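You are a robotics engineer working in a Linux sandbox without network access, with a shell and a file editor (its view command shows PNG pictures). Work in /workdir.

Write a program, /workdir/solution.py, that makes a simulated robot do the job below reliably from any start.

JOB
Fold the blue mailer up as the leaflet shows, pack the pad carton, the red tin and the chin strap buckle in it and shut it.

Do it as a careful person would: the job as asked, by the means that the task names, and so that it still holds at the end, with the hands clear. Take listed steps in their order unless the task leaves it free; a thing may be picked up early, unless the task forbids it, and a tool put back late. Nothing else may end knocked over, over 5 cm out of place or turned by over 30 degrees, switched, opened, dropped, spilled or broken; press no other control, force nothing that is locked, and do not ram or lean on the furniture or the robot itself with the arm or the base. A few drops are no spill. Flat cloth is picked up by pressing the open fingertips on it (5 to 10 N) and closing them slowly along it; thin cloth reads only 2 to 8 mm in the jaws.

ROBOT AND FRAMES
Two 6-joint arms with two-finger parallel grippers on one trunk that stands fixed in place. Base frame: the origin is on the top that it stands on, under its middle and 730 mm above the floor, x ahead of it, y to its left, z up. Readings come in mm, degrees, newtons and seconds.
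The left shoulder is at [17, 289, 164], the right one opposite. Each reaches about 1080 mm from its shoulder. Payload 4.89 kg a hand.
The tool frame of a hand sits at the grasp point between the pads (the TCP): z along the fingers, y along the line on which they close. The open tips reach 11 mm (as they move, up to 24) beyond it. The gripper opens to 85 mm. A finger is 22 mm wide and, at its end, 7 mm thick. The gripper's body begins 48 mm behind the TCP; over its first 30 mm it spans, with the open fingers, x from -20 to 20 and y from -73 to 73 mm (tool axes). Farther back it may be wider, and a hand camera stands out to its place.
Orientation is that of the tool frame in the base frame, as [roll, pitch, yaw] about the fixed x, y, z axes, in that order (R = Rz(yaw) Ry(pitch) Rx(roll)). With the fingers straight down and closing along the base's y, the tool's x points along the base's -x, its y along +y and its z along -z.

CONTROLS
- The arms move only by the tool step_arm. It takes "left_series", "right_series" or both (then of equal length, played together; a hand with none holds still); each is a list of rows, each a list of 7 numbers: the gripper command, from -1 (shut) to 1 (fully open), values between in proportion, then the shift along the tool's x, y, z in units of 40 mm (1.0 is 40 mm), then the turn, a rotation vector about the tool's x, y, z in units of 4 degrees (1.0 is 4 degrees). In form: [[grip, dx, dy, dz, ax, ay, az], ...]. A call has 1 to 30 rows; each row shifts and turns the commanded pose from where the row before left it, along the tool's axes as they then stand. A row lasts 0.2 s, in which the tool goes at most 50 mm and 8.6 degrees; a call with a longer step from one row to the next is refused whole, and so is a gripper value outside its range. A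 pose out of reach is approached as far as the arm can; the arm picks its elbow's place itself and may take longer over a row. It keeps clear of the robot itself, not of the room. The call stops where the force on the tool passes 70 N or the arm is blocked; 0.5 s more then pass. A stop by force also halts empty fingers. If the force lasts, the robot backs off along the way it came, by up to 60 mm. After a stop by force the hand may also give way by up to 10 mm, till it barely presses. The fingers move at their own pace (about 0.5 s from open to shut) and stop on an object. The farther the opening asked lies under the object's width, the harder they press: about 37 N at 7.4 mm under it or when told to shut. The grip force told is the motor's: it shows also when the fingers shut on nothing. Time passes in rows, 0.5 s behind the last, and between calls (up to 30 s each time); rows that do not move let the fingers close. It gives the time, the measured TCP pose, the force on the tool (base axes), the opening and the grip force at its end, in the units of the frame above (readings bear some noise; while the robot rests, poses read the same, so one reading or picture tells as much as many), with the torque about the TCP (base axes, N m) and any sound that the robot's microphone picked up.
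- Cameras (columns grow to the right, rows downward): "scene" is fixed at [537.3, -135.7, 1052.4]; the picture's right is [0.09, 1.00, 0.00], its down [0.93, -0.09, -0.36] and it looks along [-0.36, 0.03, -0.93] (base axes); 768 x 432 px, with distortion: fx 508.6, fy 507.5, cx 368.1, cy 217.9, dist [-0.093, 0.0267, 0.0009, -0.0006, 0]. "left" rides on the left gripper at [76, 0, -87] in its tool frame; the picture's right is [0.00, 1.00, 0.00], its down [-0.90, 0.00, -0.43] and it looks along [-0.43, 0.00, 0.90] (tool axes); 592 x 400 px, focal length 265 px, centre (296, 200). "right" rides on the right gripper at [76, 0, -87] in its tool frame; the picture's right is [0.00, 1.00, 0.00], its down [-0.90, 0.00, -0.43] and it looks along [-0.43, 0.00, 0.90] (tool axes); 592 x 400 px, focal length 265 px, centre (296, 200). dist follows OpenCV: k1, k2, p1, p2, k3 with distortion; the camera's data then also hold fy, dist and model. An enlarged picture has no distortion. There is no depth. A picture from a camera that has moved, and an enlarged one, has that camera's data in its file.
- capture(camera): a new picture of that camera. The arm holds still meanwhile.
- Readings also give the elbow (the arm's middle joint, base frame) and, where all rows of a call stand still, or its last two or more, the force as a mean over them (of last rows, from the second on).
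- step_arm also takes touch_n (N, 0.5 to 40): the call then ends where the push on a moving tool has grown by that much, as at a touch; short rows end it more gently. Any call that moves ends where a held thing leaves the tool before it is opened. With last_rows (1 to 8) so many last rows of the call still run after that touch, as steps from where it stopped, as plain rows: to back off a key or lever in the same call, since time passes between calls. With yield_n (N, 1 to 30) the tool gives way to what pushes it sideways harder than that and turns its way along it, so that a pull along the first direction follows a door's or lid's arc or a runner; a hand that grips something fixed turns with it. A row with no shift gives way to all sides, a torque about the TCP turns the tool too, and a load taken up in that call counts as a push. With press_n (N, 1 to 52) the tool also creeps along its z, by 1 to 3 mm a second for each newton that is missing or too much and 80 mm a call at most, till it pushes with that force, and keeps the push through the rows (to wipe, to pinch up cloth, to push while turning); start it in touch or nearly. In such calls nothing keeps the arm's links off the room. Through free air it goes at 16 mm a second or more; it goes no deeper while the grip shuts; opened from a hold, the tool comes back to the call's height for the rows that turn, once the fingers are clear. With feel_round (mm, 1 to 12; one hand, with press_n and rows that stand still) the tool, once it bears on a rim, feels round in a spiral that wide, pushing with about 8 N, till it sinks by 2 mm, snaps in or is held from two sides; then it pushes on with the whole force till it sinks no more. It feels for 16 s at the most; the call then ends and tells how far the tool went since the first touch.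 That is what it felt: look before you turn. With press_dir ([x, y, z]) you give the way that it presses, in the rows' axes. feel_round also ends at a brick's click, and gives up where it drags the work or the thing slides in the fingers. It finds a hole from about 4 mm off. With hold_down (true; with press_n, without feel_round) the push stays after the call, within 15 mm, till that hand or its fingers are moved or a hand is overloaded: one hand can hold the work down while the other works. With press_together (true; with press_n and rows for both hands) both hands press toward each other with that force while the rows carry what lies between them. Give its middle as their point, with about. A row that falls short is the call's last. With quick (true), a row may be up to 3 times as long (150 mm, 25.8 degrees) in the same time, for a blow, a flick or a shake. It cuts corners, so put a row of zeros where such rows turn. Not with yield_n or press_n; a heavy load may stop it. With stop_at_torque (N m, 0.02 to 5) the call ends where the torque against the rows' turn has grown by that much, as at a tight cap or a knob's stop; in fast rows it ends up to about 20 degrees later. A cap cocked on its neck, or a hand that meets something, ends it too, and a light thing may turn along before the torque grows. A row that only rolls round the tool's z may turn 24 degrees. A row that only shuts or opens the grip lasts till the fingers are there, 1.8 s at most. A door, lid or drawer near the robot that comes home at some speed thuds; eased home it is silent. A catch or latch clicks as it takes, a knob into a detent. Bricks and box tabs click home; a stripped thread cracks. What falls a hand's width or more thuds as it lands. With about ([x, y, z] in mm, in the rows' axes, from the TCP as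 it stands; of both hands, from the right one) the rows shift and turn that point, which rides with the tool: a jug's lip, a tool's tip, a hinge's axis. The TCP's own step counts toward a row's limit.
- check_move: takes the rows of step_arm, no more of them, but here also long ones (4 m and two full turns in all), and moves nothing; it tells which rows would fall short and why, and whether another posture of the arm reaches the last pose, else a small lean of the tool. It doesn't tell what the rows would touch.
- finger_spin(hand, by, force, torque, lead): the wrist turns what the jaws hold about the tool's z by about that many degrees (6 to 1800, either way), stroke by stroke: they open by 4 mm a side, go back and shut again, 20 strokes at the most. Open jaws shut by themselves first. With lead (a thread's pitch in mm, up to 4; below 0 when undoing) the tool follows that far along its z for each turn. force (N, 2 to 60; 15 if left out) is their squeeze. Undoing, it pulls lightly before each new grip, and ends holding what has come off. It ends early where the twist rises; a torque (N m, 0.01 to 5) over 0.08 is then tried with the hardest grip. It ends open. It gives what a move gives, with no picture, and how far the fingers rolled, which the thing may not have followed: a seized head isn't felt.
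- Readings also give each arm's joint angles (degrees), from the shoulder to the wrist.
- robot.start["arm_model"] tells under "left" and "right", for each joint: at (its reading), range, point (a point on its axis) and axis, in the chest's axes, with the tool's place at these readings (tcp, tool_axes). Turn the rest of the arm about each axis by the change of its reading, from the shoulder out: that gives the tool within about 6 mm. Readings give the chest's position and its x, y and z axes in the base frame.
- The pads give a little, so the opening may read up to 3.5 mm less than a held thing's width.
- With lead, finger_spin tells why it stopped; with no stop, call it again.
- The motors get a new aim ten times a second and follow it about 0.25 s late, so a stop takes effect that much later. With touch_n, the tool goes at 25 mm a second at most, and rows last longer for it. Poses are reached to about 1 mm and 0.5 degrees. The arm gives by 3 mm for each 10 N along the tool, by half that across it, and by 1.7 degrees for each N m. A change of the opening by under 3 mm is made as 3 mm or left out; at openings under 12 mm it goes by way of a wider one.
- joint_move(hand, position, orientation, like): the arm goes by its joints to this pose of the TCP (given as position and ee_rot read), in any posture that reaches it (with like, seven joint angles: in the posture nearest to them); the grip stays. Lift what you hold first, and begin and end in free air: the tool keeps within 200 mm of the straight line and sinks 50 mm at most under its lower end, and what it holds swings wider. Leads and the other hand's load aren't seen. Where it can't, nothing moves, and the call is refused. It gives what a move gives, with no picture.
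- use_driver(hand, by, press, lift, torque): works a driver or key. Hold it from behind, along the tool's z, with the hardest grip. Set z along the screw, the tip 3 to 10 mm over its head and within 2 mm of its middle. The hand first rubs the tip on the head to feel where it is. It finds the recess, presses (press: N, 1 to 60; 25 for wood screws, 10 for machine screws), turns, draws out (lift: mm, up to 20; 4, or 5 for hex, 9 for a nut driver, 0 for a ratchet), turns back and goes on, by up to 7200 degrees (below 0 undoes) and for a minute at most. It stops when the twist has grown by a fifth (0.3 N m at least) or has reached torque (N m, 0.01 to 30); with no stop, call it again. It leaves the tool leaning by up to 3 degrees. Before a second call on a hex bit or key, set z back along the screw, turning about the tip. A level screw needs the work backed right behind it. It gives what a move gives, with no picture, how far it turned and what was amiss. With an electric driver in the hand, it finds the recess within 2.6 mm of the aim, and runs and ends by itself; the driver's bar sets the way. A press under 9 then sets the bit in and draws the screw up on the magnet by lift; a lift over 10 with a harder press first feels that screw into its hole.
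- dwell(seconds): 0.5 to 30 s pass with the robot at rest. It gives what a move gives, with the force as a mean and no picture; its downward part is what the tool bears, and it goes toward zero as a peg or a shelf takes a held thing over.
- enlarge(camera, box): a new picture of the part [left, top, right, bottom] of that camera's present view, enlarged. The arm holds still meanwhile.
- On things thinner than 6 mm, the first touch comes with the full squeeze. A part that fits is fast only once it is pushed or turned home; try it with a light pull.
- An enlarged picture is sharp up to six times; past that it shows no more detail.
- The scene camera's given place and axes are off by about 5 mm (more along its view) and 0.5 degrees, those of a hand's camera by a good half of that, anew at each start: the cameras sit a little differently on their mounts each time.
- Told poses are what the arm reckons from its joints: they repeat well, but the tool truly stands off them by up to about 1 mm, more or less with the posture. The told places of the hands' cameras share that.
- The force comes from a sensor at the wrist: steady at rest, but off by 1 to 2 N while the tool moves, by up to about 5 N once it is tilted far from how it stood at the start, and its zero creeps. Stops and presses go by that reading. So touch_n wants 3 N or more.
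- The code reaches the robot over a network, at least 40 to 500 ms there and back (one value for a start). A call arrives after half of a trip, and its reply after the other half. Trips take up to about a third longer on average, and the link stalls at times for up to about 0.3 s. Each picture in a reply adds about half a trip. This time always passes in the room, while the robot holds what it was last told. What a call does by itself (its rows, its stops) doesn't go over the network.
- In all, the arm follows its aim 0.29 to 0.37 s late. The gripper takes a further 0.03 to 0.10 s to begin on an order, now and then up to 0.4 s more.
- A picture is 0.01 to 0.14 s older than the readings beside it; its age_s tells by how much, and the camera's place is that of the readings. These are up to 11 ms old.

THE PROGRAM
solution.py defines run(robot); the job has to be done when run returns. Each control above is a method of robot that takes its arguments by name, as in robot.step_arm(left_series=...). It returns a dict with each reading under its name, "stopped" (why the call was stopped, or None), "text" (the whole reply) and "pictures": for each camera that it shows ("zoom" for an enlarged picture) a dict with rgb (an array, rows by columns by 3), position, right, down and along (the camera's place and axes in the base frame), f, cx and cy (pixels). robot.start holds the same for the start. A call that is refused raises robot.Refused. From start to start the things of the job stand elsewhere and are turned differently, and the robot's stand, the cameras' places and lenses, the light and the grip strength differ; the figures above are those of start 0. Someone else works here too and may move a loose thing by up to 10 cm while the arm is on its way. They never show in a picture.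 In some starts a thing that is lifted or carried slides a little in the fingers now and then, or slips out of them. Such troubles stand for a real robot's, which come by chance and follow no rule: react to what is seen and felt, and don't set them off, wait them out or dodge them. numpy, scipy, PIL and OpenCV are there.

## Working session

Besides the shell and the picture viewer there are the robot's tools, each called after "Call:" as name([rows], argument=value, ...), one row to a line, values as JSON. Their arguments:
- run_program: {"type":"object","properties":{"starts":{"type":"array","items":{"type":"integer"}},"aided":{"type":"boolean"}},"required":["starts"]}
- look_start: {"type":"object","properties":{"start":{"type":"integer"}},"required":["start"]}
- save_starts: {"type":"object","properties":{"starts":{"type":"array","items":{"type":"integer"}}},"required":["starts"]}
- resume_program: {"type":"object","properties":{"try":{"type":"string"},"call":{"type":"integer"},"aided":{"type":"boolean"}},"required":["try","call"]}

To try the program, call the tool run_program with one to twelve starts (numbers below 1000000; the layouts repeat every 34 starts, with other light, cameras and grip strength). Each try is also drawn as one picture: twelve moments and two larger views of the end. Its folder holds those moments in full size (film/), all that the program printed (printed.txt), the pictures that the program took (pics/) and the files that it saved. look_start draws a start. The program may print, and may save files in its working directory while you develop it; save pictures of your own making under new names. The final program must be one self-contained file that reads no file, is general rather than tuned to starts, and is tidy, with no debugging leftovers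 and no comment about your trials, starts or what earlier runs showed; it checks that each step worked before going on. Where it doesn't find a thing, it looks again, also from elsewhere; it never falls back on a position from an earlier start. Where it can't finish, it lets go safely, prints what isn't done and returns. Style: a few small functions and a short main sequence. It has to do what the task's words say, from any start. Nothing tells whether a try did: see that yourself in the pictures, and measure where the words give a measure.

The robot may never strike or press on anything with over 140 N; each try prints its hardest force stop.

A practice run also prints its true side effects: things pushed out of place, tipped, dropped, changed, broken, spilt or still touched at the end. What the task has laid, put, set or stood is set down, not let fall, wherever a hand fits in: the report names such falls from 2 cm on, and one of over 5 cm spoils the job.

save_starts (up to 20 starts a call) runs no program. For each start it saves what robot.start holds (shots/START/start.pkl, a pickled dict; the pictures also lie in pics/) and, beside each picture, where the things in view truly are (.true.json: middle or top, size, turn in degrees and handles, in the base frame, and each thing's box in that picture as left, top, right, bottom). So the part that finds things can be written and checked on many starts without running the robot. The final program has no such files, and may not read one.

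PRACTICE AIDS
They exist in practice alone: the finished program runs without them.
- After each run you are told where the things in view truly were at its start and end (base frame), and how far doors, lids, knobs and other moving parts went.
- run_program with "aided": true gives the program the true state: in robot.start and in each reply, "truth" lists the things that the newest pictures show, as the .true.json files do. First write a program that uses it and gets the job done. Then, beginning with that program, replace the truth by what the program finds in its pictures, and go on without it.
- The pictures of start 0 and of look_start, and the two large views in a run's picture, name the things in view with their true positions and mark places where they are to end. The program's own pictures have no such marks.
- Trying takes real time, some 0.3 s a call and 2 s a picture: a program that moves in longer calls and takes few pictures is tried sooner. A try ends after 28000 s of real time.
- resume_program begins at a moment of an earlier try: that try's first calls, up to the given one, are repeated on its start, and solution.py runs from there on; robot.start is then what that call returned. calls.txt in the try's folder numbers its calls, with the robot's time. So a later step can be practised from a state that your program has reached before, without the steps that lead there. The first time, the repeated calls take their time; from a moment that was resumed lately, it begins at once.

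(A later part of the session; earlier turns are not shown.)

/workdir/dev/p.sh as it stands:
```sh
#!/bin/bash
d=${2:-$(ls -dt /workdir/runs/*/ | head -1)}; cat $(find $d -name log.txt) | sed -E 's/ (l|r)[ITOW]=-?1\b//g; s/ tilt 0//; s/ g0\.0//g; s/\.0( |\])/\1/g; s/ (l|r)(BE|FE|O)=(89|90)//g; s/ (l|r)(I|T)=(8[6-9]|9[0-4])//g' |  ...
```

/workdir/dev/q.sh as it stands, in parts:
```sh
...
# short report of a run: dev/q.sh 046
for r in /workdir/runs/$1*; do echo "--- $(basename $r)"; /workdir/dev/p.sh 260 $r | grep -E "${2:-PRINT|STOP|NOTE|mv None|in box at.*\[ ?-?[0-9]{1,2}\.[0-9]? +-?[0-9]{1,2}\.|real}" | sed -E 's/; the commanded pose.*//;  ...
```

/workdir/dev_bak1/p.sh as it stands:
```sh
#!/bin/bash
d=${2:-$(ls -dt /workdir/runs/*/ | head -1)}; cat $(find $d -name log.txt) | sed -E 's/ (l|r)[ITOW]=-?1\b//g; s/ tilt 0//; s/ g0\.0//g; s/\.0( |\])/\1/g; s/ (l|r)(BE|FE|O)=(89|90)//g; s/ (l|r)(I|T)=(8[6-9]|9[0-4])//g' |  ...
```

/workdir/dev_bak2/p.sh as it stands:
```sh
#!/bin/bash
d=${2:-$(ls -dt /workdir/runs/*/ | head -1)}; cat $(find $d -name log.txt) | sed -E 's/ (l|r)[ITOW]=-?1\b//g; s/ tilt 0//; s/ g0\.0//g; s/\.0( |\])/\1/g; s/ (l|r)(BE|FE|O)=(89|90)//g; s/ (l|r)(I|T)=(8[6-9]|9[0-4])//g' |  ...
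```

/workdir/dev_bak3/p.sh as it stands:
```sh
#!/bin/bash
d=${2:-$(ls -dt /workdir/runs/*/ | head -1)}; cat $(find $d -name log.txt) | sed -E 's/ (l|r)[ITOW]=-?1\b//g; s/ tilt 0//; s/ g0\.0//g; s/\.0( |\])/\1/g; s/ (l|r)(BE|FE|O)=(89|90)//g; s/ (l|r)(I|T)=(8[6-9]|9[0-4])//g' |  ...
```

Call:
run_program(starts=[46,68,70,71,72,73,74,76], aided=true)

```text
start 46: the program ran to its end; ended at 1047 s after 464 calls; force stops 2, the hardest at 74 N; side effects: none; picture: runs/046_start46/film.png
truly, at the start (base frame, mm): blue mailer middle [210.0, 54.0, 2.0], turned 118.0 degrees; pad carton middle [127.0, -238.0, 9.0], turned -128.0 degrees; blue mailer inside top [207.0, 52.0, 3.0], turned 118.0 degrees; red tin middle [213.0, 283.0, 9.0], turned 141.0 degrees; vice jaw middle [380.0, 552.0, 240.0], slid to -0.0 (shut 0.0, open 80.0); vice screw bar middle [380.0, 478.0, 216.0], turned to -0.0 degrees (shut 0.0, open 200.0); sanding block middle [710.0, 678.0, 185.0], turned -6.0 degrees; blue mailer left front ear middle [340.0, -8.0, 2.0], turned to -0.0 degrees (shut 90.0, open 0.0); blue mailer front wall middle [288.0, 95.0, 2.0], turned to 0.0 degrees (shut 90.0, open 0.0); blue mailer left outer wall middle [268.0, -57.0, 2.0], turned to -0.0 degrees (shut 90.0, open 0.0); blue mailer left wall top middle [284.0, -88.0, 2.0], turned to 0.0 degrees (shut 90.0, open 0.0); blue mailer left inner wall middle [300.0, -118.0, 2.0], turned to 0.0 degrees (shut 90.0, open 0.0); masking tape middle [615.0, 838.0, 183.0], turned -90.0 degrees; left finishing bench drawer middle [671.0, 746.0, 48.0], slid to 0.0 (shut 0.0, open 415.0); blue mailer right front ear middle [234.0, 196.0, 2.0], turned to -0.0 degrees (shut 90.0, open 0.0); blue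 mailer left back ear middle [187.0, -88.0, 2.0], turned to 0.0 degrees (shut 90.0, open 0.0)
truly, at the end (base frame, mm): blue mailer middle [244.0, 37.0, 2.0], turned -88.0 degrees; pad carton middle [258.0, -22.0, 12.0], turned 2.0 degrees; blue mailer inside top [248.0, 37.0, 3.0], turned -88.0 degrees; red tin middle [274.0, 62.0, 12.0], turned 48.0 degrees; chin strap buckle middle [260.0, 21.0, 11.0], turned -177.0 degrees; blue mailer left lid wing middle [261.0, 125.0, 112.0], turned to 78.1 degrees (shut 90.0, open 0.0); blue mailer lid middle [287.0, 39.0, 118.0], turned to 15.7 degrees (shut 90.0, open 0.0); blue mailer left wall top middle [240.0, 127.0, 64.0], turned to 95.0 degrees (shut 90.0, open 0.0); blue mailer tuck flap middle [245.0, 37.0, 173.0], turned to 69.6 degrees (shut 90.0, open 0.0); blue mailer right lid wing middle [268.0, -44.0, 112.0], turned to 90.4 degrees (shut 90.0, open 0.0); blue mailer left outer wall middle [240.0, 130.0, 33.0], turned to 89.6 degrees (shut 90.0, open 0.0); blue mailer left inner wall middle [240.0, 124.0, 33.0], turned to 85.2 degrees (shut 90.0, open 0.0); blue mailer right wall top middle [248.0, -53.0, 65.0], turned to 88.0 degrees (shut 90.0, open 0.0); blue mailer back wall middle [301.0, 39.0, 33.0], turned to 89.5 degrees (shut 90.0, open 0.0); blue mailer right outer wall middle [248.0, -56.0, 33.0], turned to 89.6 degrees (shut 90.0, open 0.0); blue mailer right inner wall middle [248.0, -49.0, 34.0], turned to 91.3 degrees (shut 90.0, open 0.0)
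truly, parts that move: vice jaw slides from 0 (shut) to 80 (open) mm: -0 at the start, -0 to -0 on the way, -0 at the end; vice screw bar turns from 0 (shut) to 200 (open) degrees: -0 at the start, -0 to -0 on the way, -0 at the end; blue mailer left front ear turns from 90 (shut) to 0 (open) degrees: -0 at the start, -23.3 to 143.7 on the way, 89.5 at the end; blue mailer front wall turns from 90 (shut) to 0 (open) degrees: 0 at the start, 0 to 144.9 on the way, 89.3 at the end; blue mailer left outer wall turns from 90 (shut) to 0 (open) degrees: -0 at the start, -0.1 to 91.2 on the way, 89.6 at the end; blue mailer left wall top turns from 90 (shut) to 0 (open) degrees: 0 at the start, -0.7 to 96.7 on the way, 95 at the end; blue mailer left inner wall turns from 90 (shut) to 0 (open) degrees: 0 at the start, 0 to 111 on the way, 85.2 at the end; left finishing bench drawer slides from 0 (shut) to 415 (open) mm: 0 at the start, 0 to 0 on the way, 0 at the end
Interrupted: stopped in row 7 (right hand): the force on the tool passed its limit at 74 N (the readings are from after the stop); the commanded pose is now the measured one
Interrupted: the mailer is not where it should be
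Interrupted: stopped in row 20 (left hand): the force on the tool passed its limit at 70 N (the readings are from after the stop); the commanded pose is now the measured one
The mailer is folded, packed and shut.

start 68: the program ran to its end; ended at 1194 s after 520 calls; force stops 0; side effects: none; picture: runs/046_start68/film.png
truly, at the start (base frame, mm): blue mailer middle [175.0, -87.0, 2.0], turned 60.0 degrees; pad carton middle [214.0, -429.0, 9.0], turned 128.0 degrees; blue mailer inside top [171.0, -85.0, 3.0], turned 60.0 degrees; red tin middle [255.0, 253.0, 9.0], turned 139.0 degrees; chin strap buckle middle [161.0, 295.0, 8.0], turned -29.0 degrees; vice screw bar middle [380.0, 428.0, 216.0], turned to -0.0 degrees (shut 0.0, open 200.0); blue mailer right front ear middle [307.0, -31.0, 2.0], turned to -0.0 degrees (shut 90.0, open 0.0)
truly, at the end (base frame, mm): blue mailer middle [282.0, -63.0, 2.0], turned -74.0 degrees; pad carton middle [292.0, -116.0, 12.0], turned -163.0 degrees; chin strap buckle middle [142.0, 392.0, 8.0], turned -22.0 degrees; blue mailer right lid wing middle [367.0, -148.0, 120.0], turned to 0.1 degrees (shut 90.0, open 0.0); blue mailer tuck flap middle [338.0, -47.0, 202.0], turned to -0.0 degrees (shut 90.0, open 0.0); blue mailer left lid wing middle [307.0, 54.0, 120.0], turned to 0.9 degrees (shut 90.0, open 0.0); vice screw bar middle [380.0, 428.0, 216.0], turned to -0.0 degrees (shut 0.0, open 200.0); blue mailer lid middle [337.0, -47.0, 119.0], turned to -0.1 degrees (shut 90.0, open 0.0); blue mailer right wall top middle [307.0, -150.0, 64.0], turned to 91.7 degrees (shut 90.0, open 0.0); blue mailer right outer wall middle [308.0, -153.0, 33.0], turned to 89.6 degrees (shut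 90.0, open 0.0); blue mailer left wall top middle [256.0, 23.0, 65.0], turned to 84.0 degrees (shut 90.0, open 0.0); blue mailer left outer wall middle [255.0, 27.0, 33.0], turned to 89.6 degrees (shut 90.0, open 0.0); blue mailer left inner wall middle [257.0, 20.0, 34.0], turned to 95.3 degrees (shut 90.0, open 0.0); blue mailer back wall middle [336.0, -47.0, 33.0], turned to 89.3 degrees (shut 90.0, open 0.0); blue mailer front wall middle [227.0, -79.0, 33.0], turned to 89.1 degrees (shut 90.0, open 0.0)
truly, parts that move: vice screw bar turns from 0 (shut) to 200 (open) degrees: -0 at the start, -0 to -0 on the way, -0 at the end; blue mailer right front ear turns from 90 (shut) to 0 (open) degrees: -0 at the start, -27.9 to 145.2 on the way, 89.5 at the end; blue mailer right outer wall turns from 90 (shut) to 0 (open) degrees: -0 at the start, -0 to 90.4 on the way, 89.6 at the end; blue mailer right back ear turns from 90 (shut) to 0 (open) degrees: 0 at the start, -28.7 to 142 on the way, 89.5 at the end; blue mailer right lid wing turns from 90 (shut) to 0 (open) degrees: 0 at the start, 0 to 0.2 on the way, 0.1 at the end; blue mailer back wall turns from 90 (shut) to 0 (open) degrees: -0 at the start, -0.2 to 148.6 on the way, 89.3 at the end; blue mailer front wall turns from 90 (shut) to 0 (open) degrees: 0 at the start, 0 to 146.8 on the way, 89.1 at the end; blue mailer lid turns from 90 (shut) to 0 (open) degrees: -0 at the start, -0.7 to 0.7 on the way, -0.1 at the end
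Interrupted: a pose is out of reach
Drawing the left hand back: a pose is out of reach
Drawing the left hand back: a pose is out of reach
Interrupted: a pose is out of reach
Drawing the left hand back: a pose is out of reach
Interrupted: stopped in row 17 (left hand): the arm was blocked (forearm on something outside); the commanded pose is now the measured one
Interrupted: the chin strap buckle is out of reach
Interrupted: the chin strap buckle is out of reach
Interrupted: the chin strap buckle is out of reach
Stopped: the chin strap buckle is not in the box. Not done: packing the chin strap buckle, folding a wing, folding the tuck, folding a wing, shutting the lid

start 70: the program ran to its end; ended at 903 s after 394 calls; force stops 0; side effects: none; picture: runs/046_start70/film.png
truly, at the start (base frame, mm): blue mailer middle [228.0, -16.0, 2.0], turned 87.0 degrees; pad carton middle [262.0, -329.0, 9.0], turned -100.0 degrees; blue mailer inside top [224.0, -16.0, 3.0], turned 87.0 degrees; red tin middle [214.0, 319.0, 9.0], turned 8.0 degrees; vice jaw middle [430.0, 552.0, 240.0], slid to -0.0 (shut 0.0, open 80.0); vice screw bar middle [430.0, 478.0, 216.0], turned to -0.0 degrees (shut 0.0, open 200.0); blue mailer left front ear middle [309.0, -135.0, 2.0], turned to -0.0 degrees (shut 90.0, open 0.0); masking tape middle [665.0, 838.0, 183.0], turned -90.0 degrees; blue mailer front wall middle [315.0, -20.0, 2.0], turned to 0.0 degrees (shut 90.0, open 0.0); sanding block middle [760.0, 678.0, 185.0], turned -6.0 degrees; blue mailer left outer wall middle [222.0, -141.0, 2.0], turned to -0.0 degrees (shut 90.0, open 0.0); blue mailer left wall top middle [221.0, -176.0, 2.0], turned to 0.0 degrees (shut 90.0, open 0.0); blue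 mailer left inner wall middle [219.0, -210.0, 2.0], turned to 0.0 degrees (shut 90.0, open 0.0); blue mailer right front ear middle [319.0, 95.0, 2.0], turned to -0.0 degrees (shut 90.0, open 0.0)
truly, at the end (base frame, mm): blue mailer middle [319.0, -60.0, 2.0], turned -72.0 degrees; pad carton middle [336.0, -111.0, 12.0], turned 21.0 degrees; chin strap buckle middle [306.0, -56.0, 11.0], turned -162.0 degrees; blue mailer tuck flap middle [377.0, -41.0, 202.0], turned to -0.0 degrees (shut 90.0, open 0.0); blue mailer right lid wing middle [407.0, -142.0, 120.0], turned to -0.4 degrees (shut 90.0, open 0.0); blue mailer left lid wing middle [342.0, 58.0, 120.0], turned to 0.6 degrees (shut 90.0, open 0.0); blue mailer lid middle [375.0, -42.0, 119.0], turned to -0.9 degrees (shut 90.0, open 0.0); blue mailer right wall top middle [347.0, -146.0, 65.0], turned to 89.7 degrees (shut 90.0, open 0.0); blue mailer right outer wall middle [348.0, -149.0, 33.0], turned to 89.6 degrees (shut 90.0, open 0.0); blue mailer left wall top middle [291.0, 26.0, 65.0], turned to 85.8 degrees (shut 90.0, open 0.0); vice screw bar middle [430.0, 478.0, 216.0], turned to -0.0 degrees (shut 0.0, open 200.0); blue mailer left outer wall middle [290.0, 29.0, 33.0], turned to 89.6 degrees (shut 90.0, open 0.0); blue mailer left inner wall middle [292.0, 22.0, 34.0], turned to 93.6 degrees (shut 90.0, open 0.0); blue mailer back wall middle [373.0, -43.0, 33.0], turned to 89.3 degrees (shut 90.0, open 0.0); blue mailer front wall middle [265.0, -78.0, 33.0], turned to 89.1 degrees (shut 90.0, open 0.0); vice jaw middle [430.0, 552.0, 240.0], slid to -0.0 (shut 0.0, open 80.0)
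truly, parts that move: vice jaw slides from 0 (shut) to 80 (open) mm: -0 at the start, -0 to -0 on the way, -0 at the end; vice screw bar turns from 0 (shut) to 200 (open) degrees: -0 at the start, -0 to -0 on the way, -0 at the end; blue mailer left front ear turns from 90 (shut) to 0 (open) degrees: -0 at the start, -27.9 to 145.7 on the way, 89.5 at the end; blue mailer front wall turns from 90 (shut) to 0 (open) degrees: 0 at the start, 0 to 146.3 on the way, 89.1 at the end; blue mailer left outer wall turns from 90 (shut) to 0 (open) degrees: -0 at the start, -0.1 to 91.3 on the way, 89.6 at the end; blue mailer left wall top turns from 90 (shut) to 0 (open) degrees: 0 at the start, -0.6 to 89.3 on the way, 85.8 at the end; blue mailer left inner wall turns from 90 (shut) to 0 (open) degrees: 0 at the start, 0 to 111 on the way, 93.6 at the end; blue mailer right front ear turns from 90 (shut) to 0 (open) degrees: -0 at the start, -27.9 to 145.4 on the way, 89.5 at the end
Stopped: a pose is out of reach. Not done: packing the chin strap buckle, folding a wing, folding the tuck, folding a wing, shutting the lid

start 71: the program ran to its end; ended at 1066 s after 453 calls; force stops 0; side effects: none; picture: runs/046_start71/film.png
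truly, at the start (base frame, mm): blue mailer middle [253.0, -30.0, 2.0], turned 91.0 degrees; pad carton middle [-5.0, -256.0, 9.0], turned 95.0 degrees; blue mailer inside top [249.0, -31.0, 3.0], turned 91.0 degrees; red tin middle [170.0, 230.0, 9.0], turned -98.0 degrees; chin strap buckle middle [241.0, 331.0, 8.0], turned -136.0 degrees; vice screw bar middle [380.0, 528.0, 216.0], turned to -0.0 degrees (shut 0.0, open 200.0); vice jaw middle [380.0, 602.0, 240.0], slid to -0.0 (shut 0.0, open 80.0); sanding block middle [710.0, 728.0, 185.0], turned -6.0 degrees; blue mailer left front ear middle [342.0, -143.0, 2.0], turned to -0.0 degrees (shut 90.0, open 0.0); blue mailer front wall middle [341.0, -28.0, 2.0], turned to -0.0 degrees (shut 90.0, open 0.0); blue mailer right front ear middle [337.0, 87.0, 2.0], turned to -0.0 degrees (shut 90.0, open 0.0); blue mailer left outer wall middle [256.0, -155.0, 2.0], turned to -0.0 degrees (shut 90.0, open 0.0); blue mailer left wall top middle [257.0, -190.0, 2.0], turned to 0.0 degrees (shut 90.0, open 0.0); blue mailer left inner wall middle [258.0, -224.0, 2.0], turned to 0.0 degrees (shut 90.0, open 0.0); blue mailer right outer wall middle [250.0, 95.0, 2.0], turned to -0.0 degrees (shut 90.0, open 0.0); left finishing bench drawer middle [671.0, 796.0, 48.0], slid to 0.0 (shut 0.0, open 415.0)
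truly, at the end (base frame, mm): blue mailer middle [251.0, -64.0, 2.0], turned -83.0 degrees; pad carton middle [262.0, -117.0, 12.0], turned -169.0 degrees; blue mailer inside top [255.0, -63.0, 3.0], turned -83.0 degrees; red tin middle [267.0, -5.0, 12.0], turned -167.0 degrees; chin strap buckle middle [242.0, -56.0, 11.0], turned 7.0 degrees; vice screw bar middle [380.0, 528.0, 216.0], turned to -0.0 degrees (shut 0.0, open 200.0); vice jaw middle [380.0, 602.0, 240.0], slid to -0.0 (shut 0.0, open 80.0); blue mailer right wall top middle [262.0, -153.0, 65.0], turned to 88.9 degrees (shut 90.0, open 0.0); blue mailer right outer wall middle [262.0, -157.0, 33.0], turned to 89.6 degrees (shut 90.0, open 0.0); blue mailer right lid wing middle [261.0, -146.0, 42.0], turned to 89.1 degrees (shut 90.0, open 0.0); blue mailer right inner wall middle [262.0, -150.0, 34.0], turned to 90.4 degrees (shut 90.0, open 0.0); blue mailer right front ear middle [230.0, -157.0, 32.0], turned to 89.5 degrees (shut 90.0, open 0.0); blue mailer lid middle [252.0, -64.0, 65.0], turned to 88.6 degrees (shut 90.0, open 0.0); blue mailer back wall middle [307.0, -57.0, 33.0], turned to 90.9 degrees (shut 90.0, open 0.0); blue mailer left wall top middle [241.0, 26.0, 64.0], turned to 93.7 degrees (shut 90.0, open 0.0); blue mailer tuck flap middle [198.0, -70.0, 37.0], turned to 91.1 degrees (shut 90.0, open 0.0)
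truly, parts that move: vice screw bar turns from 0 (shut) to 200 (open) degrees: -0 at the start, -0 to -0 on the way, -0 at the end; vice jaw slides from 0 (shut) to 80 (open) mm: -0 at the start, -0 to -0 on the way, -0 at the end; blue mailer left front ear turns from 90 (shut) to 0 (open) degrees: -0 at the start, -25.1 to 144 on the way, 89.5 at the end; blue mailer front wall turns from 90 (shut) to 0 (open) degrees: -0 at the start, -0 to 145.5 on the way, 89.3 at the end; blue mailer right front ear turns from 90 (shut) to 0 (open) degrees: -0 at the start, -25.1 to 145 on the way, 89.5 at the end; blue mailer left outer wall turns from 90 (shut) to 0 (open) degrees: -0 at the start, -0 to 91.4 on the way, 89.6 at the end; blue mailer left wall top turns from 90 (shut) to 0 (open) degrees: 0 at the start, -0.7 to 95.6 on the way, 93.7 at the end; blue mailer left inner wall turns from 90 (shut) to 0 (open) degrees: 0 at the start, 0 to 110.4 on the way, 85.6 at the end
The mailer is folded, packed and shut.

start 72: the program ran to its end; ended at 597 s after 236 calls; force stops 2, the hardest at 80 N; side effects: none; picture: runs/046_start72/film.png
truly, at the start (base frame, mm): blue mailer middle [232.0, 57.0, 2.0], turned 78.0 degrees; pad carton middle [59.0, -234.0, 9.0], turned -86.0 degrees; blue mailer inside top [228.0, 58.0, 3.0], turned 78.0 degrees; red tin middle [330.0, 318.0, 9.0], turned 106.0 degrees; chin strap buckle middle [129.0, 293.0, 8.0], turned -42.0 degrees; vice screw bar middle [430.0, 478.0, 216.0], turned to -0.0 degrees (shut 0.0, open 200.0); vice jaw middle [430.0, 552.0, 240.0], slid to -0.0 (shut 0.0, open 80.0); blue mailer front wall middle [318.0, 39.0, 2.0], turned to 0.0 degrees (shut 90.0, open 0.0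); blue mailer right front ear middle [340.0, 152.0, 2.0], turned to -0.0 degrees (shut 90.0, open 0.0); blue mailer left front ear middle [293.0, -73.0, 2.0], turned to -0.0 degrees (shut 90.0, open 0.0); blue mailer right inner wall middle [272.0, 247.0, 2.0], turned to 0.0 degrees (shut 90.0, open 0.0); blue mailer right wall top middle [265.0, 214.0, 2.0], turned to 0.0 degrees (shut 90.0, open 0.0); blue mailer right outer wall middle [258.0, 179.0, 2.0], turned to -0.0 degrees (shut 90.0, open 0.0); blue mailer left outer wall middle [206.0, -65.0, 2.0], turned to -0.0 degrees (shut 90.0, open 0.0); blue mailer left wall top middle [199.0, -99.0, 2.0], turned to 0.0 degrees (shut 90.0, open 0.0); blue mailer right back ear middle [171.0, 187.0, 2.0], turned to 0.0 degrees (shut 90.0, open 0.0)
truly, at the end (base frame, mm): blue mailer middle [317.0, -54.0, 2.0], turned -71.0 degrees; pad carton middle [59.0, -234.0, 9.0], turned -86.0 degrees; blue mailer inside top [321.0, -53.0, 3.0], turned -71.0 degrees; red tin middle [330.0, 318.0, 9.0], turned 106.0 degrees; chin strap buckle middle [129.0, 293.0, 8.0], turned -42.0 degrees; blue mailer tuck flap middle [378.0, -33.0, 202.0], turned to -0.0 degrees (shut 90.0, open 0.0); blue mailer left lid wing middle [339.0, 65.0, 120.0], turned to 0.5 degrees (shut 90.0, open 0.0); blue mailer lid middle [374.0, -34.0, 119.0], turned to -0.6 degrees (shut 90.0, open 0.0); blue mailer right lid wing middle [409.0, -133.0, 120.0], turned to 0.1 degrees (shut 90.0, open 0.0); blue mailer left wall top middle [287.0, 31.0, 65.0], turned to 74.9 degrees (shut 90.0, open 0.0); blue mailer right front ear middle [317.0, -152.0, 32.0], turned to 84.2 degrees (shut 90.0, open 0.0); blue mailer front wall middle [263.0, -73.0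, 33.0], turned to 89.2 degrees (shut 90.0, open 0.0); blue mailer left inner wall middle [288.0, 27.0, 35.0], turned to 104.3 degrees (shut 90.0, open 0.0); blue mailer left outer wall middle [286.0, 34.0, 33.0], turned to 89.7 degrees (shut 90.0, open 0.0); blue mailer left back ear middle [318.0, 42.0, 32.0], turned to 89.5 degrees (shut 90.0, open 0.0); blue mailer left front ear middle [257.0, 20.0, 32.0], turned to 89.5 degrees (shut 90.0, open 0.0)
truly, parts that move: vice screw bar turns from 0 (shut) to 200 (open) degrees: -0 at the start, -0 to -0 on the way, -0 at the end; vice jaw slides from 0 (shut) to 80 (open) mm: -0 at the start, -0 to -0 on the way, -0 at the end; blue mailer front wall turns from 90 (shut) to 0 (open) degrees: 0 at the start, 0 to 139.9 on the way, 89.2 at the end; blue mailer right front ear turns from 90 (shut) to 0 (open) degrees: -0 at the start, -9.7 to 144.5 on the way, 84.2 at the end; blue mailer left front ear turns from 90 (shut) to 0 (open) degrees: -0 at the start, -9.7 to 143.9 on the way, 89.5 at the end; blue mailer right inner wall turns from 90 (shut) to 0 (open) degrees: 0 at the start, -0.1 to 0 on the way, -0 at the end; blue mailer right wall top turns from 90 (shut) to 0 (open) degrees: 0 at the start, -0.1 to 0.3 on the way, 0.2 at the end; blue mailer right outer wall turns from 90 (shut) to 0 (open) degrees: -0 at the start, -0 to 6.3 on the way, 0.9 at the end
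Interrupted: a pose is out of reach
Drawing the left hand back: a pose is out of reach
Interrupted: a pose is out of reach
Drawing the left hand back: a pose is out of reach
Interrupted: stopped in row 3 (left hand): the force on the tool passed its limit at 80 N (the readings are from after the stop); the commanded pose is now the measured one
Drawing the left hand back: stopped in row 1 (left hand): the force on the tool passed its limit at 70 N (the readings are from after the stop); the commanded pose is now the measured one
Drawing the left hand back: a pose is out of reach
Stopped: stopped in row 3 (left hand): the held thing left the tool; the commanded pose is now the measured one. Not done: rolling a side wall in, rolling a side wall in, packing the pad carton, packing the red tin, packing the chin strap buckle, folding a wing, folding the tuck, folding a wing, shutting the lid

start 73: the program ran to its end; ended at 990 s after 426 calls; force stops 1, the hardest at 74 N; side effects: none; picture: runs/046_start73/film.png
truly, at the start (base frame, mm): blue mailer middle [225.0, 10.0, 2.0], turned 103.0 degrees; pad carton middle [142.0, -269.0, 9.0], turned 165.0 degrees; blue mailer inside top [221.0, 9.0, 3.0], turned 103.0 degrees; red tin middle [64.0, 159.0, 9.0], turned 12.0 degrees; chin strap buckle middle [267.0, 283.0, 8.0], turned -141.0 degrees; vice screw bar middle [380.0, 528.0, 216.0], turned to -0.0 degrees (shut 0.0, open 200.0); vice jaw middle [380.0, 602.0, 240.0], slid to -0.0 (shut 0.0, open 80.0); blue mailer left front ear middle [336.0, -82.0, 2.0], turned to -0.0 degrees (shut 90.0, open 0.0); sanding block middle [710.0, 728.0, 185.0], turned -6.0 degrees; blue mailer front wall middle [311.0, 30.0, 2.0], turned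 to 0.0 degrees (shut 90.0, open 0.0); blue mailer left wall top middle [261.0, -146.0, 2.0], turned to 0.0 degrees (shut 90.0, open 0.0); blue mailer left inner wall middle [269.0, -179.0, 2.0], turned to 0.0 degrees (shut 90.0, open 0.0); blue mailer left outer wall middle [253.0, -112.0, 2.0], turned to -0.0 degrees (shut 90.0, open 0.0)
truly, at the end (base frame, mm): blue mailer middle [204.0, -113.0, 2.0], turned -85.0 degrees; pad carton middle [194.0, -172.0, 12.0], turned 4.0 degrees; blue mailer inside top [208.0, -113.0, 3.0], turned -85.0 degrees; red tin middle [171.0, -60.0, 12.0], turned -153.0 degrees; chin strap buckle middle [183.0, -108.0, 11.0], turned -178.0 degrees; blue mailer tuck flap middle [217.0, -112.0, 163.0], turned to 101.5 degrees (shut 90.0, open 0.0); blue mailer lid middle [252.0, -109.0, 119.0], turned to 8.9 degrees (shut 90.0, open 0.0); blue mailer right lid wing middle [236.0, -193.0, 116.0], turned to 90.0 degrees (shut 90.0, open 0.0); blue mailer left lid wing middle [222.0, -24.0, 116.0], turned to 76.5 degrees (shut 90.0, open 0.0); blue mailer right wall top middle [212.0, -203.0, 65.0], turned to 89.1 degrees (shut 90.0, open 0.0); blue mailer left wall top middle [196.0, -23.0, 64.0], turned to 93.7 degrees (shut 90.0, open 0.0); blue mailer back wall middle [260.0, -108.0, 33.0], turned to 90.0 degrees (shut 90.0, open 0.0); blue mailer right inner wall middle [211.0, -199.0, 34.0], turned to 90.3 degrees (shut 90.0, open 0.0); blue mailer right outer wall middle [212.0, -206.0, 33.0], turned to 89.6 degrees (shut 90.0, open 0.0); blue mailer left outer wall middle [196.0, -20.0, 33.0], turned to 89.6 degrees (shut 90.0, open 0.0); blue mailer left inner wall middle [196.0, -27.0, 33.0], turned to 85.6 degrees (shut 90.0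, open 0.0)
truly, parts that move: vice screw bar turns from 0 (shut) to 200 (open) degrees: -0 at the start, -0 to -0 on the way, -0 at the end; vice jaw slides from 0 (shut) to 80 (open) mm: -0 at the start, -0 to -0 on the way, -0 at the end; blue mailer left front ear turns from 90 (shut) to 0 (open) degrees: -0 at the start, -24.7 to 144.5 on the way, 89.5 at the end; blue mailer front wall turns from 90 (shut) to 0 (open) degrees: 0 at the start, 0 to 145.4 on the way, 89.5 at the end; blue mailer left wall top turns from 90 (shut) to 0 (open) degrees: 0 at the start, -0.8 to 96.5 on the way, 93.7 at the end; blue mailer left inner wall turns from 90 (shut) to 0 (open) degrees: 0 at the start, 0 to 109.4 on the way, 85.6 at the end; blue mailer left outer wall turns from 90 (shut) to 0 (open) degrees: -0 at the start, -0 to 91 on the way, 89.6 at the end; blue mailer right front ear turns from 90 (shut) to 0 (open) degrees: -0 at the start, -24.7 to 147.6 on the way, 89.5 at the end
Interrupted: stopped in row 2 (right hand): the force on the tool passed its limit at 74 N (the readings are from after the stop); the commanded pose is now the measured one
Stopped: stopped in row 3 (right hand): the held thing left the tool; the commanded pose is now the measured one. Not done: shutting the lid

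start 74: the program ran to its end; ended at 992 s after 423 calls; force stops 1, the hardest at 72 N; side effects: none; picture: runs/046_start74/film.png
truly, at the start (base frame, mm): blue mailer middle [264.0, 57.0, 2.0], turned 92.0 degrees; pad carton middle [83.0, -261.0, 9.0], turned 36.0 degrees; blue mailer inside top [260.0, 57.0, 3.0], turned 92.0 degrees; red tin middle [129.0, 285.0, 9.0], turned 4.0 degrees; chin strap buckle middle [63.0, 272.0, 8.0], turned -91.0 degrees; vice jaw middle [380.0, 602.0, 240.0], slid to -0.0 (shut 0.0, open 80.0); vice screw bar middle [380.0, 528.0, 216.0], turned to -0.0 degrees (shut 0.0, open 200.0); sanding block middle [710.0, 728.0, 185.0], turned -6.0 degrees; blue mailer left front ear middle [354.0, -55.0, 2.0], turned to -0.0 degrees (shut 90.0, open 0.0); masking tape middle [615.0, 888.0, 183.0], turned -90.0 degrees; blue mailer front wall middle [352.0, 60.0, 2.0], turned to -0.0 degrees (shut 90.0, open 0.0); left finishing bench drawer middle [671.0, 796.0, 48.0], slid to 0.0 (shut 0.0, open 415.0); blue mailer left outer wall middle [268.0, -68.0, 2.0], turned to -0.0 degrees (shut 90.0, open 0.0); blue mailer left wall top middle [269.0, -102.0, 2.0], turned to 0.0 degrees (shut 90.0, open 0.0); blue mailer right front ear middle [347.0, 175.0, 2.0], turned to -0.0 degrees (shut 90.0, open 0.0); blue mailer left inner wall middle [270.0, -137.0, 2.0], turned to 0.0 degrees (shut 90.0, open 0.0)
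truly, at the end (base frame, mm): blue mailer middle [291.0, -143.0, 2.0], turned -89.0 degrees; pad carton middle [279.0, -197.0, 12.0], turned -179.0 degrees; blue mailer inside top [295.0, -143.0, 3.0], turned -89.0 degrees; red tin middle [258.0, -82.0, 12.0], turned 172.0 degrees; chin strap buckle middle [270.0, -122.0, 11.0], turned -177.0 degrees; blue mailer tuck flap middle [309.0, -142.0, 166.0], turned to 99.0 degrees (shut 90.0, open 0.0); blue mailer lid middle [342.0, -142.0, 119.0], turned to 6.2 degrees (shut 90.0, open 0.0); blue mailer right lid wing middle [319.0, -224.0, 117.0], turned to 90.8 degrees (shut 90.0, open 0.0); blue mailer left lid wing middle [318.0, -55.0, 117.0], turned to 76.2 degrees (shut 90.0, open 0.0); blue mailer right wall top middle [292.0, -233.0, 65.0], turned to 90.9 degrees (shut 90.0, open 0.0); blue mailer left wall top middle [290.0, -52.0, 64.0], turned to 93.6 degrees (shut 90.0, open 0.0); blue mailer front wall middle [234.0, -143.0, 33.0], turned to 89.5 degrees (shut 90.0, open 0.0); blue mailer right inner wall middle [292.0, -229.0, 33.0], turned to 88.5 degrees (shut 90.0, open 0.0); blue mailer back wall middle [347.0, -142.0, 33.0], turned to 89.9 degrees (shut 90.0, open 0.0); blue mailer right front ear middle [260.0, -233.0, 32.0], turned to 89.5 degrees (shut 90.0, open 0.0); blue mailer right outer wall middle [292.0, -236.0, 33.0], turned to 89.6 degrees (shut 90.0, open 0.0)
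truly, parts that move: vice jaw slides from 0 (shut) to 80 (open) mm: -0 at the start, -0 to -0 on the way, -0 at the end; vice screw bar turns from 0 (shut) to 200 (open) degrees: -0 at the start, -0 to -0 on the way, -0 at the end; blue mailer left front ear turns from 90 (shut) to 0 (open) degrees: -0 at the start, -24.9 to 144.7 on the way, 89.5 at the end; blue mailer front wall turns from 90 (shut) to 0 (open) degrees: -0 at the start, -0 to 145.5 on the way, 89.5 at the end; left finishing bench drawer slides from 0 (shut) to 415 (open) mm: 0 at the start, 0 to 0 on the way, 0 at the end; blue mailer left outer wall turns from 90 (shut) to 0 (open) degrees: -0 at the start, -0 to 91.3 on the way, 89.6 at the end; blue mailer left wall top turns from 90 (shut) to 0 (open) degrees: 0 at the start, -0.8 to 96.5 on the way, 93.6 at the end; blue mailer right front ear turns from 90 (shut) to 0 (open) degrees: -0 at the start, -24.9 to 143.2 on the way, 89.5 at the end
Interrupted: stopped in row 2 (right hand): the force on the tool passed its limit at 72 N (the readings are from after the stop); the commanded pose is now the measured one
Stopped: stopped in row 5 (right hand): the held thing left the tool; the commanded pose is now the measured one. Not done: shutting the lid

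start 76: the program ran to its end; ended at 964 s after 410 calls; force stops 0; side effects: none; picture: runs/046_start76/film.png
truly, at the start (base frame, mm): blue mailer middle [234.0, -94.0, 2.0], turned 53.0 degrees; pad carton middle [316.0, -286.0, 9.0], turned 25.0 degrees; blue mailer inside top [231.0, -92.0, 3.0], turned 53.0 degrees; red tin middle [160.0, 318.0, 9.0], turned 46.0 degrees; chin strap buckle middle [163.0, 222.0, 8.0], turned -164.0 degrees; vice screw bar middle [430.0, 478.0, 216.0], turned to -0.0 degrees (shut 0.0, open 200.0); vice jaw middle [430.0, 552.0, 240.0], slid to -0.0 (shut 0.0, open 80.0); blue mailer right front ear middle [373.0, -54.0, 2.0], turned to -0.0 degrees (shut 90.0, open 0.0); blue mailer front wall middle [305.0, -146.0, 2.0], turned to 0.0 degrees (shut 90.0, open 0.0); blue mailer right inner wall middle [350.0, 62.0, 2.0], turned to 0.0 degrees (shut 90.0, open 0.0); blue mailer left front ear middle [235.0, -238.0, 2.0], turned to -0.0 degrees (shut 90.0, open 0.0)
truly, at the end (base frame, mm): blue mailer middle [292.0, -94.0, 2.0], turned -50.0 degrees; pad carton middle [325.0, -140.0, 12.0], turned -140.0 degrees; blue mailer inside top [295.0, -92.0, 3.0], turned -50.0 degrees; red tin middle [273.0, -40.0, 12.0], turned -151.0 degrees; chin strap buckle middle [279.0, -94.0, 11.0], turned 41.0 degrees; blue mailer tuck flap middle [333.0, -60.0, 202.0], turned to -0.0 degrees (shut 90.0, open 0.0); blue mailer lid middle [334.0, -59.0, 119.0], turned to 1.5 degrees (shut 90.0, open 0.0); blue mailer left lid wing middle [266.0, 21.0, 120.0], turned to 1.5 degrees (shut 90.0, open 0.0); blue mailer right lid wing middle [402.0, -139.0, 120.0], turned to -0.6 degrees (shut 90.0, open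 0.0); blue mailer left wall top middle [234.0, -25.0, 65.0], turned to 89.6 degrees (shut 90.0, open 0.0); blue mailer right wall top middle [350.0, -163.0, 65.0], turned to 90.9 degrees (shut 90.0, open 0.0); blue mailer front wall middle [248.0, -131.0, 33.0], turned to 89.3 degrees (shut 90.0, open 0.0); blue mailer left inner wall middle [236.0, -28.0, 34.0], turned to 89.7 degrees (shut 90.0, open 0.0); blue mailer back wall middle [335.0, -58.0, 33.0], turned to 89.9 degrees (shut 90.0, open 0.0); blue mailer left outer wall middle [232.0, -23.0, 33.0], turned to 89.6 degrees (shut 90.0, open 0.0); blue mailer right inner wall middle [348.0, -160.0, 33.0], turned to 88.4 degrees (shut 90.0, open 0.0)
truly, parts that move: vice screw bar turns from 0 (shut) to 200 (open) degrees: -0 at the start, -0 to -0 on the way, -0 at the end; vice jaw slides from 0 (shut) to 80 (open) mm: -0 at the start, -0 to -0 on the way, -0 at the end; blue mailer right front ear turns from 90 (shut) to 0 (open) degrees: -0 at the start, -27.9 to 144.3 on the way, 89.5 at the end; blue mailer front wall turns from 90 (shut) to 0 (open) degrees: 0 at the start, 0 to 146.7 on the way, 89.3 at the end; blue mailer right inner wall turns from 90 (shut) to 0 (open) degrees: 0 at the start, 0 to 107 on the way, 88.4 at the end; blue mailer left front ear turns from 90 (shut) to 0 (open) degrees: -0 at the start, -27.9 to 145.4 on the way, 89.5 at the end; blue mailer right wall top turns from 90 (shut) to 0 (open) degrees: 0 at the start, 0 to 99.5 on the way, 90.9 at the end; blue mailer right back ear turns from 90 (shut) to 0 (open) degrees: 0 at the start, -26.2 to 142.2 on the way, 89.5 at the end
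Stopped: the mailer is not where it should be. Not done: packing the chin strap buckle, folding a wing, folding the tuck, folding a wing, shutting the lid
```

```bash
cd /workdir; F='s/; the commanded pose.*//; s/\(the readings are from after the stop\)//; s/ tuck flap/ tk/g'; for s in 46 73 74 71; do echo "--- $s"; dev/p.sh 200 runs/046_start$s | grep -v "MOVED\|find " | sed -E "$F" | awk '/== shutting/{f=1} f' | grep -v "shut (\(15\|30\|42\|69\)" | head -$([ $s = 46 ] && echo 30 || echo 14) | cut -c1-165; done
```

```text
--- 46
== shutting the lid
#371 gripped t=871 l[-28.2 -57 35] F[-1.1 -0.7 1.3] g2.8 | M[258 -57 3] -58 B=89 F=90 lT=85 lW=83 lid=-1
#376 LOOK l t=880 mv 2.2 0.94/176 err [1.4 0.1] -0.5 | M[258 -59 2] -76 B=90 lT=85 lW=78 lid=-1 rW=91 tk=68
#379 ridge held t=888 l[-96.6 -14.8 63.2] F[-3.2 -5.2 33.2] r[292.9 104.3 250.6] F[-0.9 -0.3 0.1] | M[258 -59 2] -76 B=90 F=90 lT=85 lW=78 lid=-1 rW=91 tk=68
#381 LOOK r t=890 mv 0.2 0.91/162 err [1.4 -0.1] -0.5 | M[258 -59 2] -76 B=90 F=90 lT=85 lW=78 lid=-1 rW=91 tk=68
#384 over t=897 r[15 53.5 178.1] F[1.2 0.8 1.3] g50.5 | M[259 -59 2] -76 B=90 F=90 lT=85 lW=78 lid=-1 rW=91 tk=68
#385 shut (5, 70, 12) t=899 r[15.1 37.3 173.2] F[1.9 1 1.6] g35.3 | M[259 -59 2] -76 B=90 F=90 lT=85 lW=78 lid=3 rW=91 tk=70
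#389 shut (52, 106, 26) t=906 r[15.4 -15 130.6] F[8.1 19.7 37.5] g41.5 | M[241 -66 2] -87 F=90 lI=84 lT=96 lW=76 lid=22 rW=91 tk=129
#390 shut (58, 114, 28) t=907 r[15.2 -19 118.3] F[7.2 17.6 35.9] g39.1 | M[230 -68 2] -94 B=91 lI=84 lT=96 lW=76 lid=22 rW=91 tk=147
#391 shut (64, 112, 26) t=909 r[15.3 -22.6 113.7] F[10 24 49] g41.9 | M[219 -69 2] -100 B=91 lI=84 lT=97 lW=75 lid=23 rW=91 tk=155
#393 shut (73, 101, 20) t=912 r[15.2 -38.7 103.8] F[6.3 24.7 51.8] g75.6 | M[207 -70 2] -106 B=91 lI=84 lT=97 lW=75 lid=23 rW=91 tk=118
#394 down t=916 r[15.8 -48.9 105.3] F[15.1 -2.9 65.2] g80 | M[211 -71 2] -104 B=91 lI=85 lT=95 lW=75 lid=19 rW=91 tk=102
  STOP 396 stopped in row 7 (right hand): the force on the tool passed its limit at 74 N 
PRINT Interrupted: stopped in row 7 (right hand): the force on the tool passed its limit at 74 N 
#404 CHECK r t=936 mv None 0.15/104 err [81.4 18.9] 13.5 front=90:0/2 lid=90:0/23 | M[178 -78 2] -90 B=90 lW=91 lid=13 rW=91 tk=69
#407 CHECK r t=940 mv 109.9 0.53/100 err [0.3 0.6] 0.1 front=90:0/12 lid=90:0/10 | M[178 -78 2] -90 B=90 lW=91 lid=13 rW=91 tk=69
#410 LOOK r t=944 mv 1.9 0.41/136 err [1.8 0.2] -0.1 | M[178 -78 2] -90 B=90 lW=91 lid=13 rW=91 tk=69
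#415 gripped t=954 l[-27.4 -57.1 34.1] F[-0.3 -1.1 1.3] g2.8 | M[179 -81 2] -90 B=90 F=89 lW=80 lid=15 tk=87
#420 LOOK l t=964 mv 127.5 0.86/71 err [1 0.4] 0.2 | M[198 -4 2] -54 B=90 lW=74 lid=13 rW=91 tk=69
#422 LOOK l t=966 mv 0.4 0.47/191 err [1.4 0.3] 0.2 | M[198 -4 2] -54 B=90 lW=74 lid=13 rW=91 tk=69
#425 ridge held t=974 l[-96.3 -15.1 64.1] F[-6.4 2.2 33.8] r[392.1 -1.1 246.3] F[-0.6 -0 0.7] | M[208 2 2] -59 B=90 F=90 lW=77 lid=16 rW=90 tk=70
#427 LOOK r t=977 mv 23.7 0.80/176 err [1.1 1.5] -0.6 | M[208 2 2] -59 B=90 F=90 lW=77 lid=16 rW=90 tk=70
PRINT Interrupted: the mailer is not where it should be
#433 CHECK r t=993 mv 6 0.44/130 err [-0.2 0.5] -0.5 front=90:0/25 lid=90:0/23 | M[206 1 2] -58 B=90 lW=77 lid=16 rW=90 tk=70
#436 CHECK r t=997 mv 0.1 0.43/127 err [-0.2 0.6] -0.5 front=90:0/25 lid=90:0/23 | M[206 1 2] -58 B=90 lW=77 lid=16 rW=90 tk=70
#439 LOOK r t=1000 mv 1.4 0.49/138 err [1 0.8] -0.7 | M[206 1 2] -58 B=90 lW=77 lid=16 rW=90 tk=70
#444 gripped t=1010 l[-26.8 -56.8 34.4] F[-0.8 -0.5 1.3] g2.8 | M[207 1 2] -59 B=89 F=89 lW=77 lid=14 tk=87
#449 LOOK l t=1019 mv None 0.39/127 err [30 -97] 6 | M[230 37 2] -82 B=90 lW=74 lid=12 rW=90 tk=69
#451 LOOK l t=1021 mv 113.8 0.90/118 err [1.8 -0.1] -0.4 | M[230 37 2] -82 B=90 lW=74 lid=12 rW=90 tk=69
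#453 LOOK l t=1023 mv 1 0.49/152 err [1.7 0.6] -0.3 | M[230 37 2] -82 B=90 lW=74 lid=12 rW=90 tk=69
--- 73
== shutting the lid
#400 gripped t=942 l[-27.5 -57.2 34.9] F[1 -2.5 -0.1] g2.9 | M[261 -57 3] -58 B=89 F=89 lW=82 lid=-1
#405 LOOK l t=951 mv 1.8 0.89/133 err [1.3 -0.3] 0 | M[261 -58 2] -76 B=89 lW=80 lid=-1 rW=91 tk=68
#408 ridge held t=959 l[-96.8 -14.2 63.2] F[-2.5 -6.9 34.3] r[293 98 251.4] F[-0.5 0.4 -0.1] | M[261 -58 2] -76 B=89 F=89 lW=80 lid=-1 rW=91 tk=68
#410 LOOK r t=961 mv 0.3 0.90/164 err [1.2 -0.3] 0.1 | M[261 -58 2] -76 B=89 F=89 lW=80 lid=-1 rW=91 tk=68
#413 over t=968 r[15.4 52.4 177.1] F[0.7 -0.2 1] g50.1 | M[261 -58 2] -76 B=89 F=89 lW=80 lid=-1 rW=91 tk=68
#414 shut (5, 70, 12) t=970 r[15.3 37.3 173] F[1.1 0.8 0.9] g36 | M[261 -58 2] -76 B=89 F=89 lW=80 lid=3 rW=91 tk=70
#418 shut (52, 106, 26) t=976 r[15.9 -18.4 122.5] F[4.9 15.4 22.8] g37.6 | M[234 -68 2] -93 B=91 lI=85 lT=95 lW=78 lid=22 rW=91 tk=144
#419 shut (58, 114, 28) t=978 r[15.7 -21.2 113.5] F[5.7 12.9 28.5] g36 | M[226 -69 2] -98 B=91 lI=84 lT=96 lW=77 lid=22 rW=91 tk=155
#420 shut (64, 112, 26) t=980 r[15.8 -23.4 112.2] F[10.4 22.9 46.2] g37.6 | M[217 -70 2] -102 B=91 lI=84 lT=96 lW=76 lid=23 rW=91 tk=162
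  STOP 421 stopped in row 2 (right hand): the force on the tool passed its limit at 74 N 
PRINT Interrupted: stopped in row 2 (right hand): the force on the tool passed its limit at 74 N 
  STOP 426 stopped in row 3 (right hand): the held thing left the tool
  HEARD 426 thud, thud
--- 74
== shutting the lid
#397 gripped t=943 l[-28.2 -57.6 34] F[-1 -0.5 0.7] g2.7 | M[257 -58 2] -58 B=89 F=89 lW=80 lid=-1
#402 LOOK l t=952 mv 1.4 0.79/164 err [0.6 -0.2] 0.2 | M[259 -59 2] -76 B=89 lW=79 lid=-1 rW=91 tk=68
#405 ridge held t=960 l[-96.3 -14.8 63] F[-5.2 -4.3 35.4] r[294.4 100.1 250.5] F[-0.1 -0.4 0.3] | M[259 -60 2] -76 B=89 F=89 lW=79 lid=-1 rW=91 tk=68
#407 LOOK r t=962 mv 0.8 0.83/151 err [1 0.5] 0.1 | M[259 -60 2] -76 B=89 F=89 lW=79 lid=-1 rW=91 tk=68
#410 over t=970 r[15 52.5 177.4] F[-0.2 1.9 -0.6] g50.3 | M[259 -60 2] -76 B=89 F=89 lW=79 lid=-1 rW=91 tk=68
#411 shut (5, 70, 12) t=971 r[14.9 36.5 172.5] F[-0.1 2.3 -0.4] g35.4 | M[259 -60 2] -76 B=90 F=89 lW=79 lid=4 rW=91 tk=70
#415 shut (52, 106, 26) t=978 r[15.4 -15.5 129.1] F[7.4 18.7 35.8] g40.1 | M[241 -67 2] -88 F=89 lI=84 lT=96 lW=77 lid=22 rW=91 tk=132
#416 shut (58, 114, 28) t=980 r[15.4 -20.9 114.7] F[7.1 13.8 31.4] g38.4 | M[227 -70 2] -96 B=91 lI=84 lT=96 lW=76 lid=22 rW=91 tk=151
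#417 shut (64, 112, 26) t=981 r[15.8 -23.8 112.8] F[9.6 21.4 47.4] g40.8 | M[219 -70 2] -100 B=91 lI=84 lT=96 lW=76 lid=23 rW=91 tk=156
  STOP 418 stopped in row 2 (right hand): the force on the tool passed its limit at 72 N 
PRINT Interrupted: stopped in row 2 (right hand): the force on the tool passed its limit at 72 N 
  STOP 423 stopped in row 5 (right hand): the held thing left the tool
  HEARD 423 thud
--- 71
== shutting the lid
#415 gripped t=991 l[-27.1 -56.4 34.3] F[0.8 0.8 0.7] g2.7 | M[262 -57 2] -58 B=89 F=89 lW=80 lid=-1
#420 LOOK l t=1000 mv 1.8 0.91/156 err [0.9 -0.7] 0.1 | M[262 -58 2] -76 B=89 lW=80 lid=-1 rW=92 tk=68
#423 ridge held t=1009 l[-96.2 -15.2 63.8] F[-2.7 -4.5 34.9] r[293.5 98 250.9] F[-0.4 -0.1 -0.2] | M[262 -58 2] -76 B=89 F=89 lW=80 lid=-1 rW=92 tk=68
#425 LOOK r t=1011 mv 1.3 0.89/142 err [1.2 0.3] 0 | M[262 -58 2] -76 B=89 F=89 lW=80 lid=-1 rW=92 tk=68
#428 over t=1018 r[15.1 53 177.1] F[-1.2 -0.7 0.4] g50.3 | M[262 -59 2] -76 B=90 F=89 lW=80 lid=-1 rW=92 tk=68
#429 shut (5, 70, 12) t=1020 r[14.9 36.8 172.2] F[-1.6 -0 1.1] g35.5 | M[262 -59 2] -76 B=90 F=89 lW=80 lid=4 rW=92 tk=70
  STOP 433 stopped in row 4 (right hand): the held thing left the tool
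#434 shut (52, 106, 26) t=1029 r[14.2 -24.5 113] F[-1.4 -2.2 5] g34 | M[251 -64 2] -83 F=89 lT=95 lW=88 lid=43 rW=92 tk=131
#435 shut (58, 114, 28) t=1030 r[14.5 -26.5 103.7] F[-0.7 -1.8 4.4] g34 | M[251 -64 2] -83 F=89 lT=95 lW=88 lid=49 rW=92 tk=135
#436 shut (64, 112, 26) t=1031 r[14 -31.1 94.5] F[-1.8 -0.3 2.6] g34 | M[251 -64 2] -83 F=89 lT=95 lW=88 lid=56 rW=92 tk=134
#438 shut (73, 101, 20) t=1034 r[14.8 -39.7 80.7] F[-0.2 2.5 1.1] g34.3 | M[251 -64 2] -83 F=89 lT=95 lW=88 lid=67 rW=92 tk=129
#439 down t=1038 r[14.9 -57.1 70] F[-0.3 -0.8 2.2] g50 | M[251 -64 2] -83 F=89 lT=95 lW=88 lid=85 rW=89 tk=94
#442 pressed t=1044 r[14.8 -42.6 68.8] F[0.2 0 1.7] | M[251 -64 2] -83 F=89 lT=95 lW=88 lid=87 rW=89 tk=93
```

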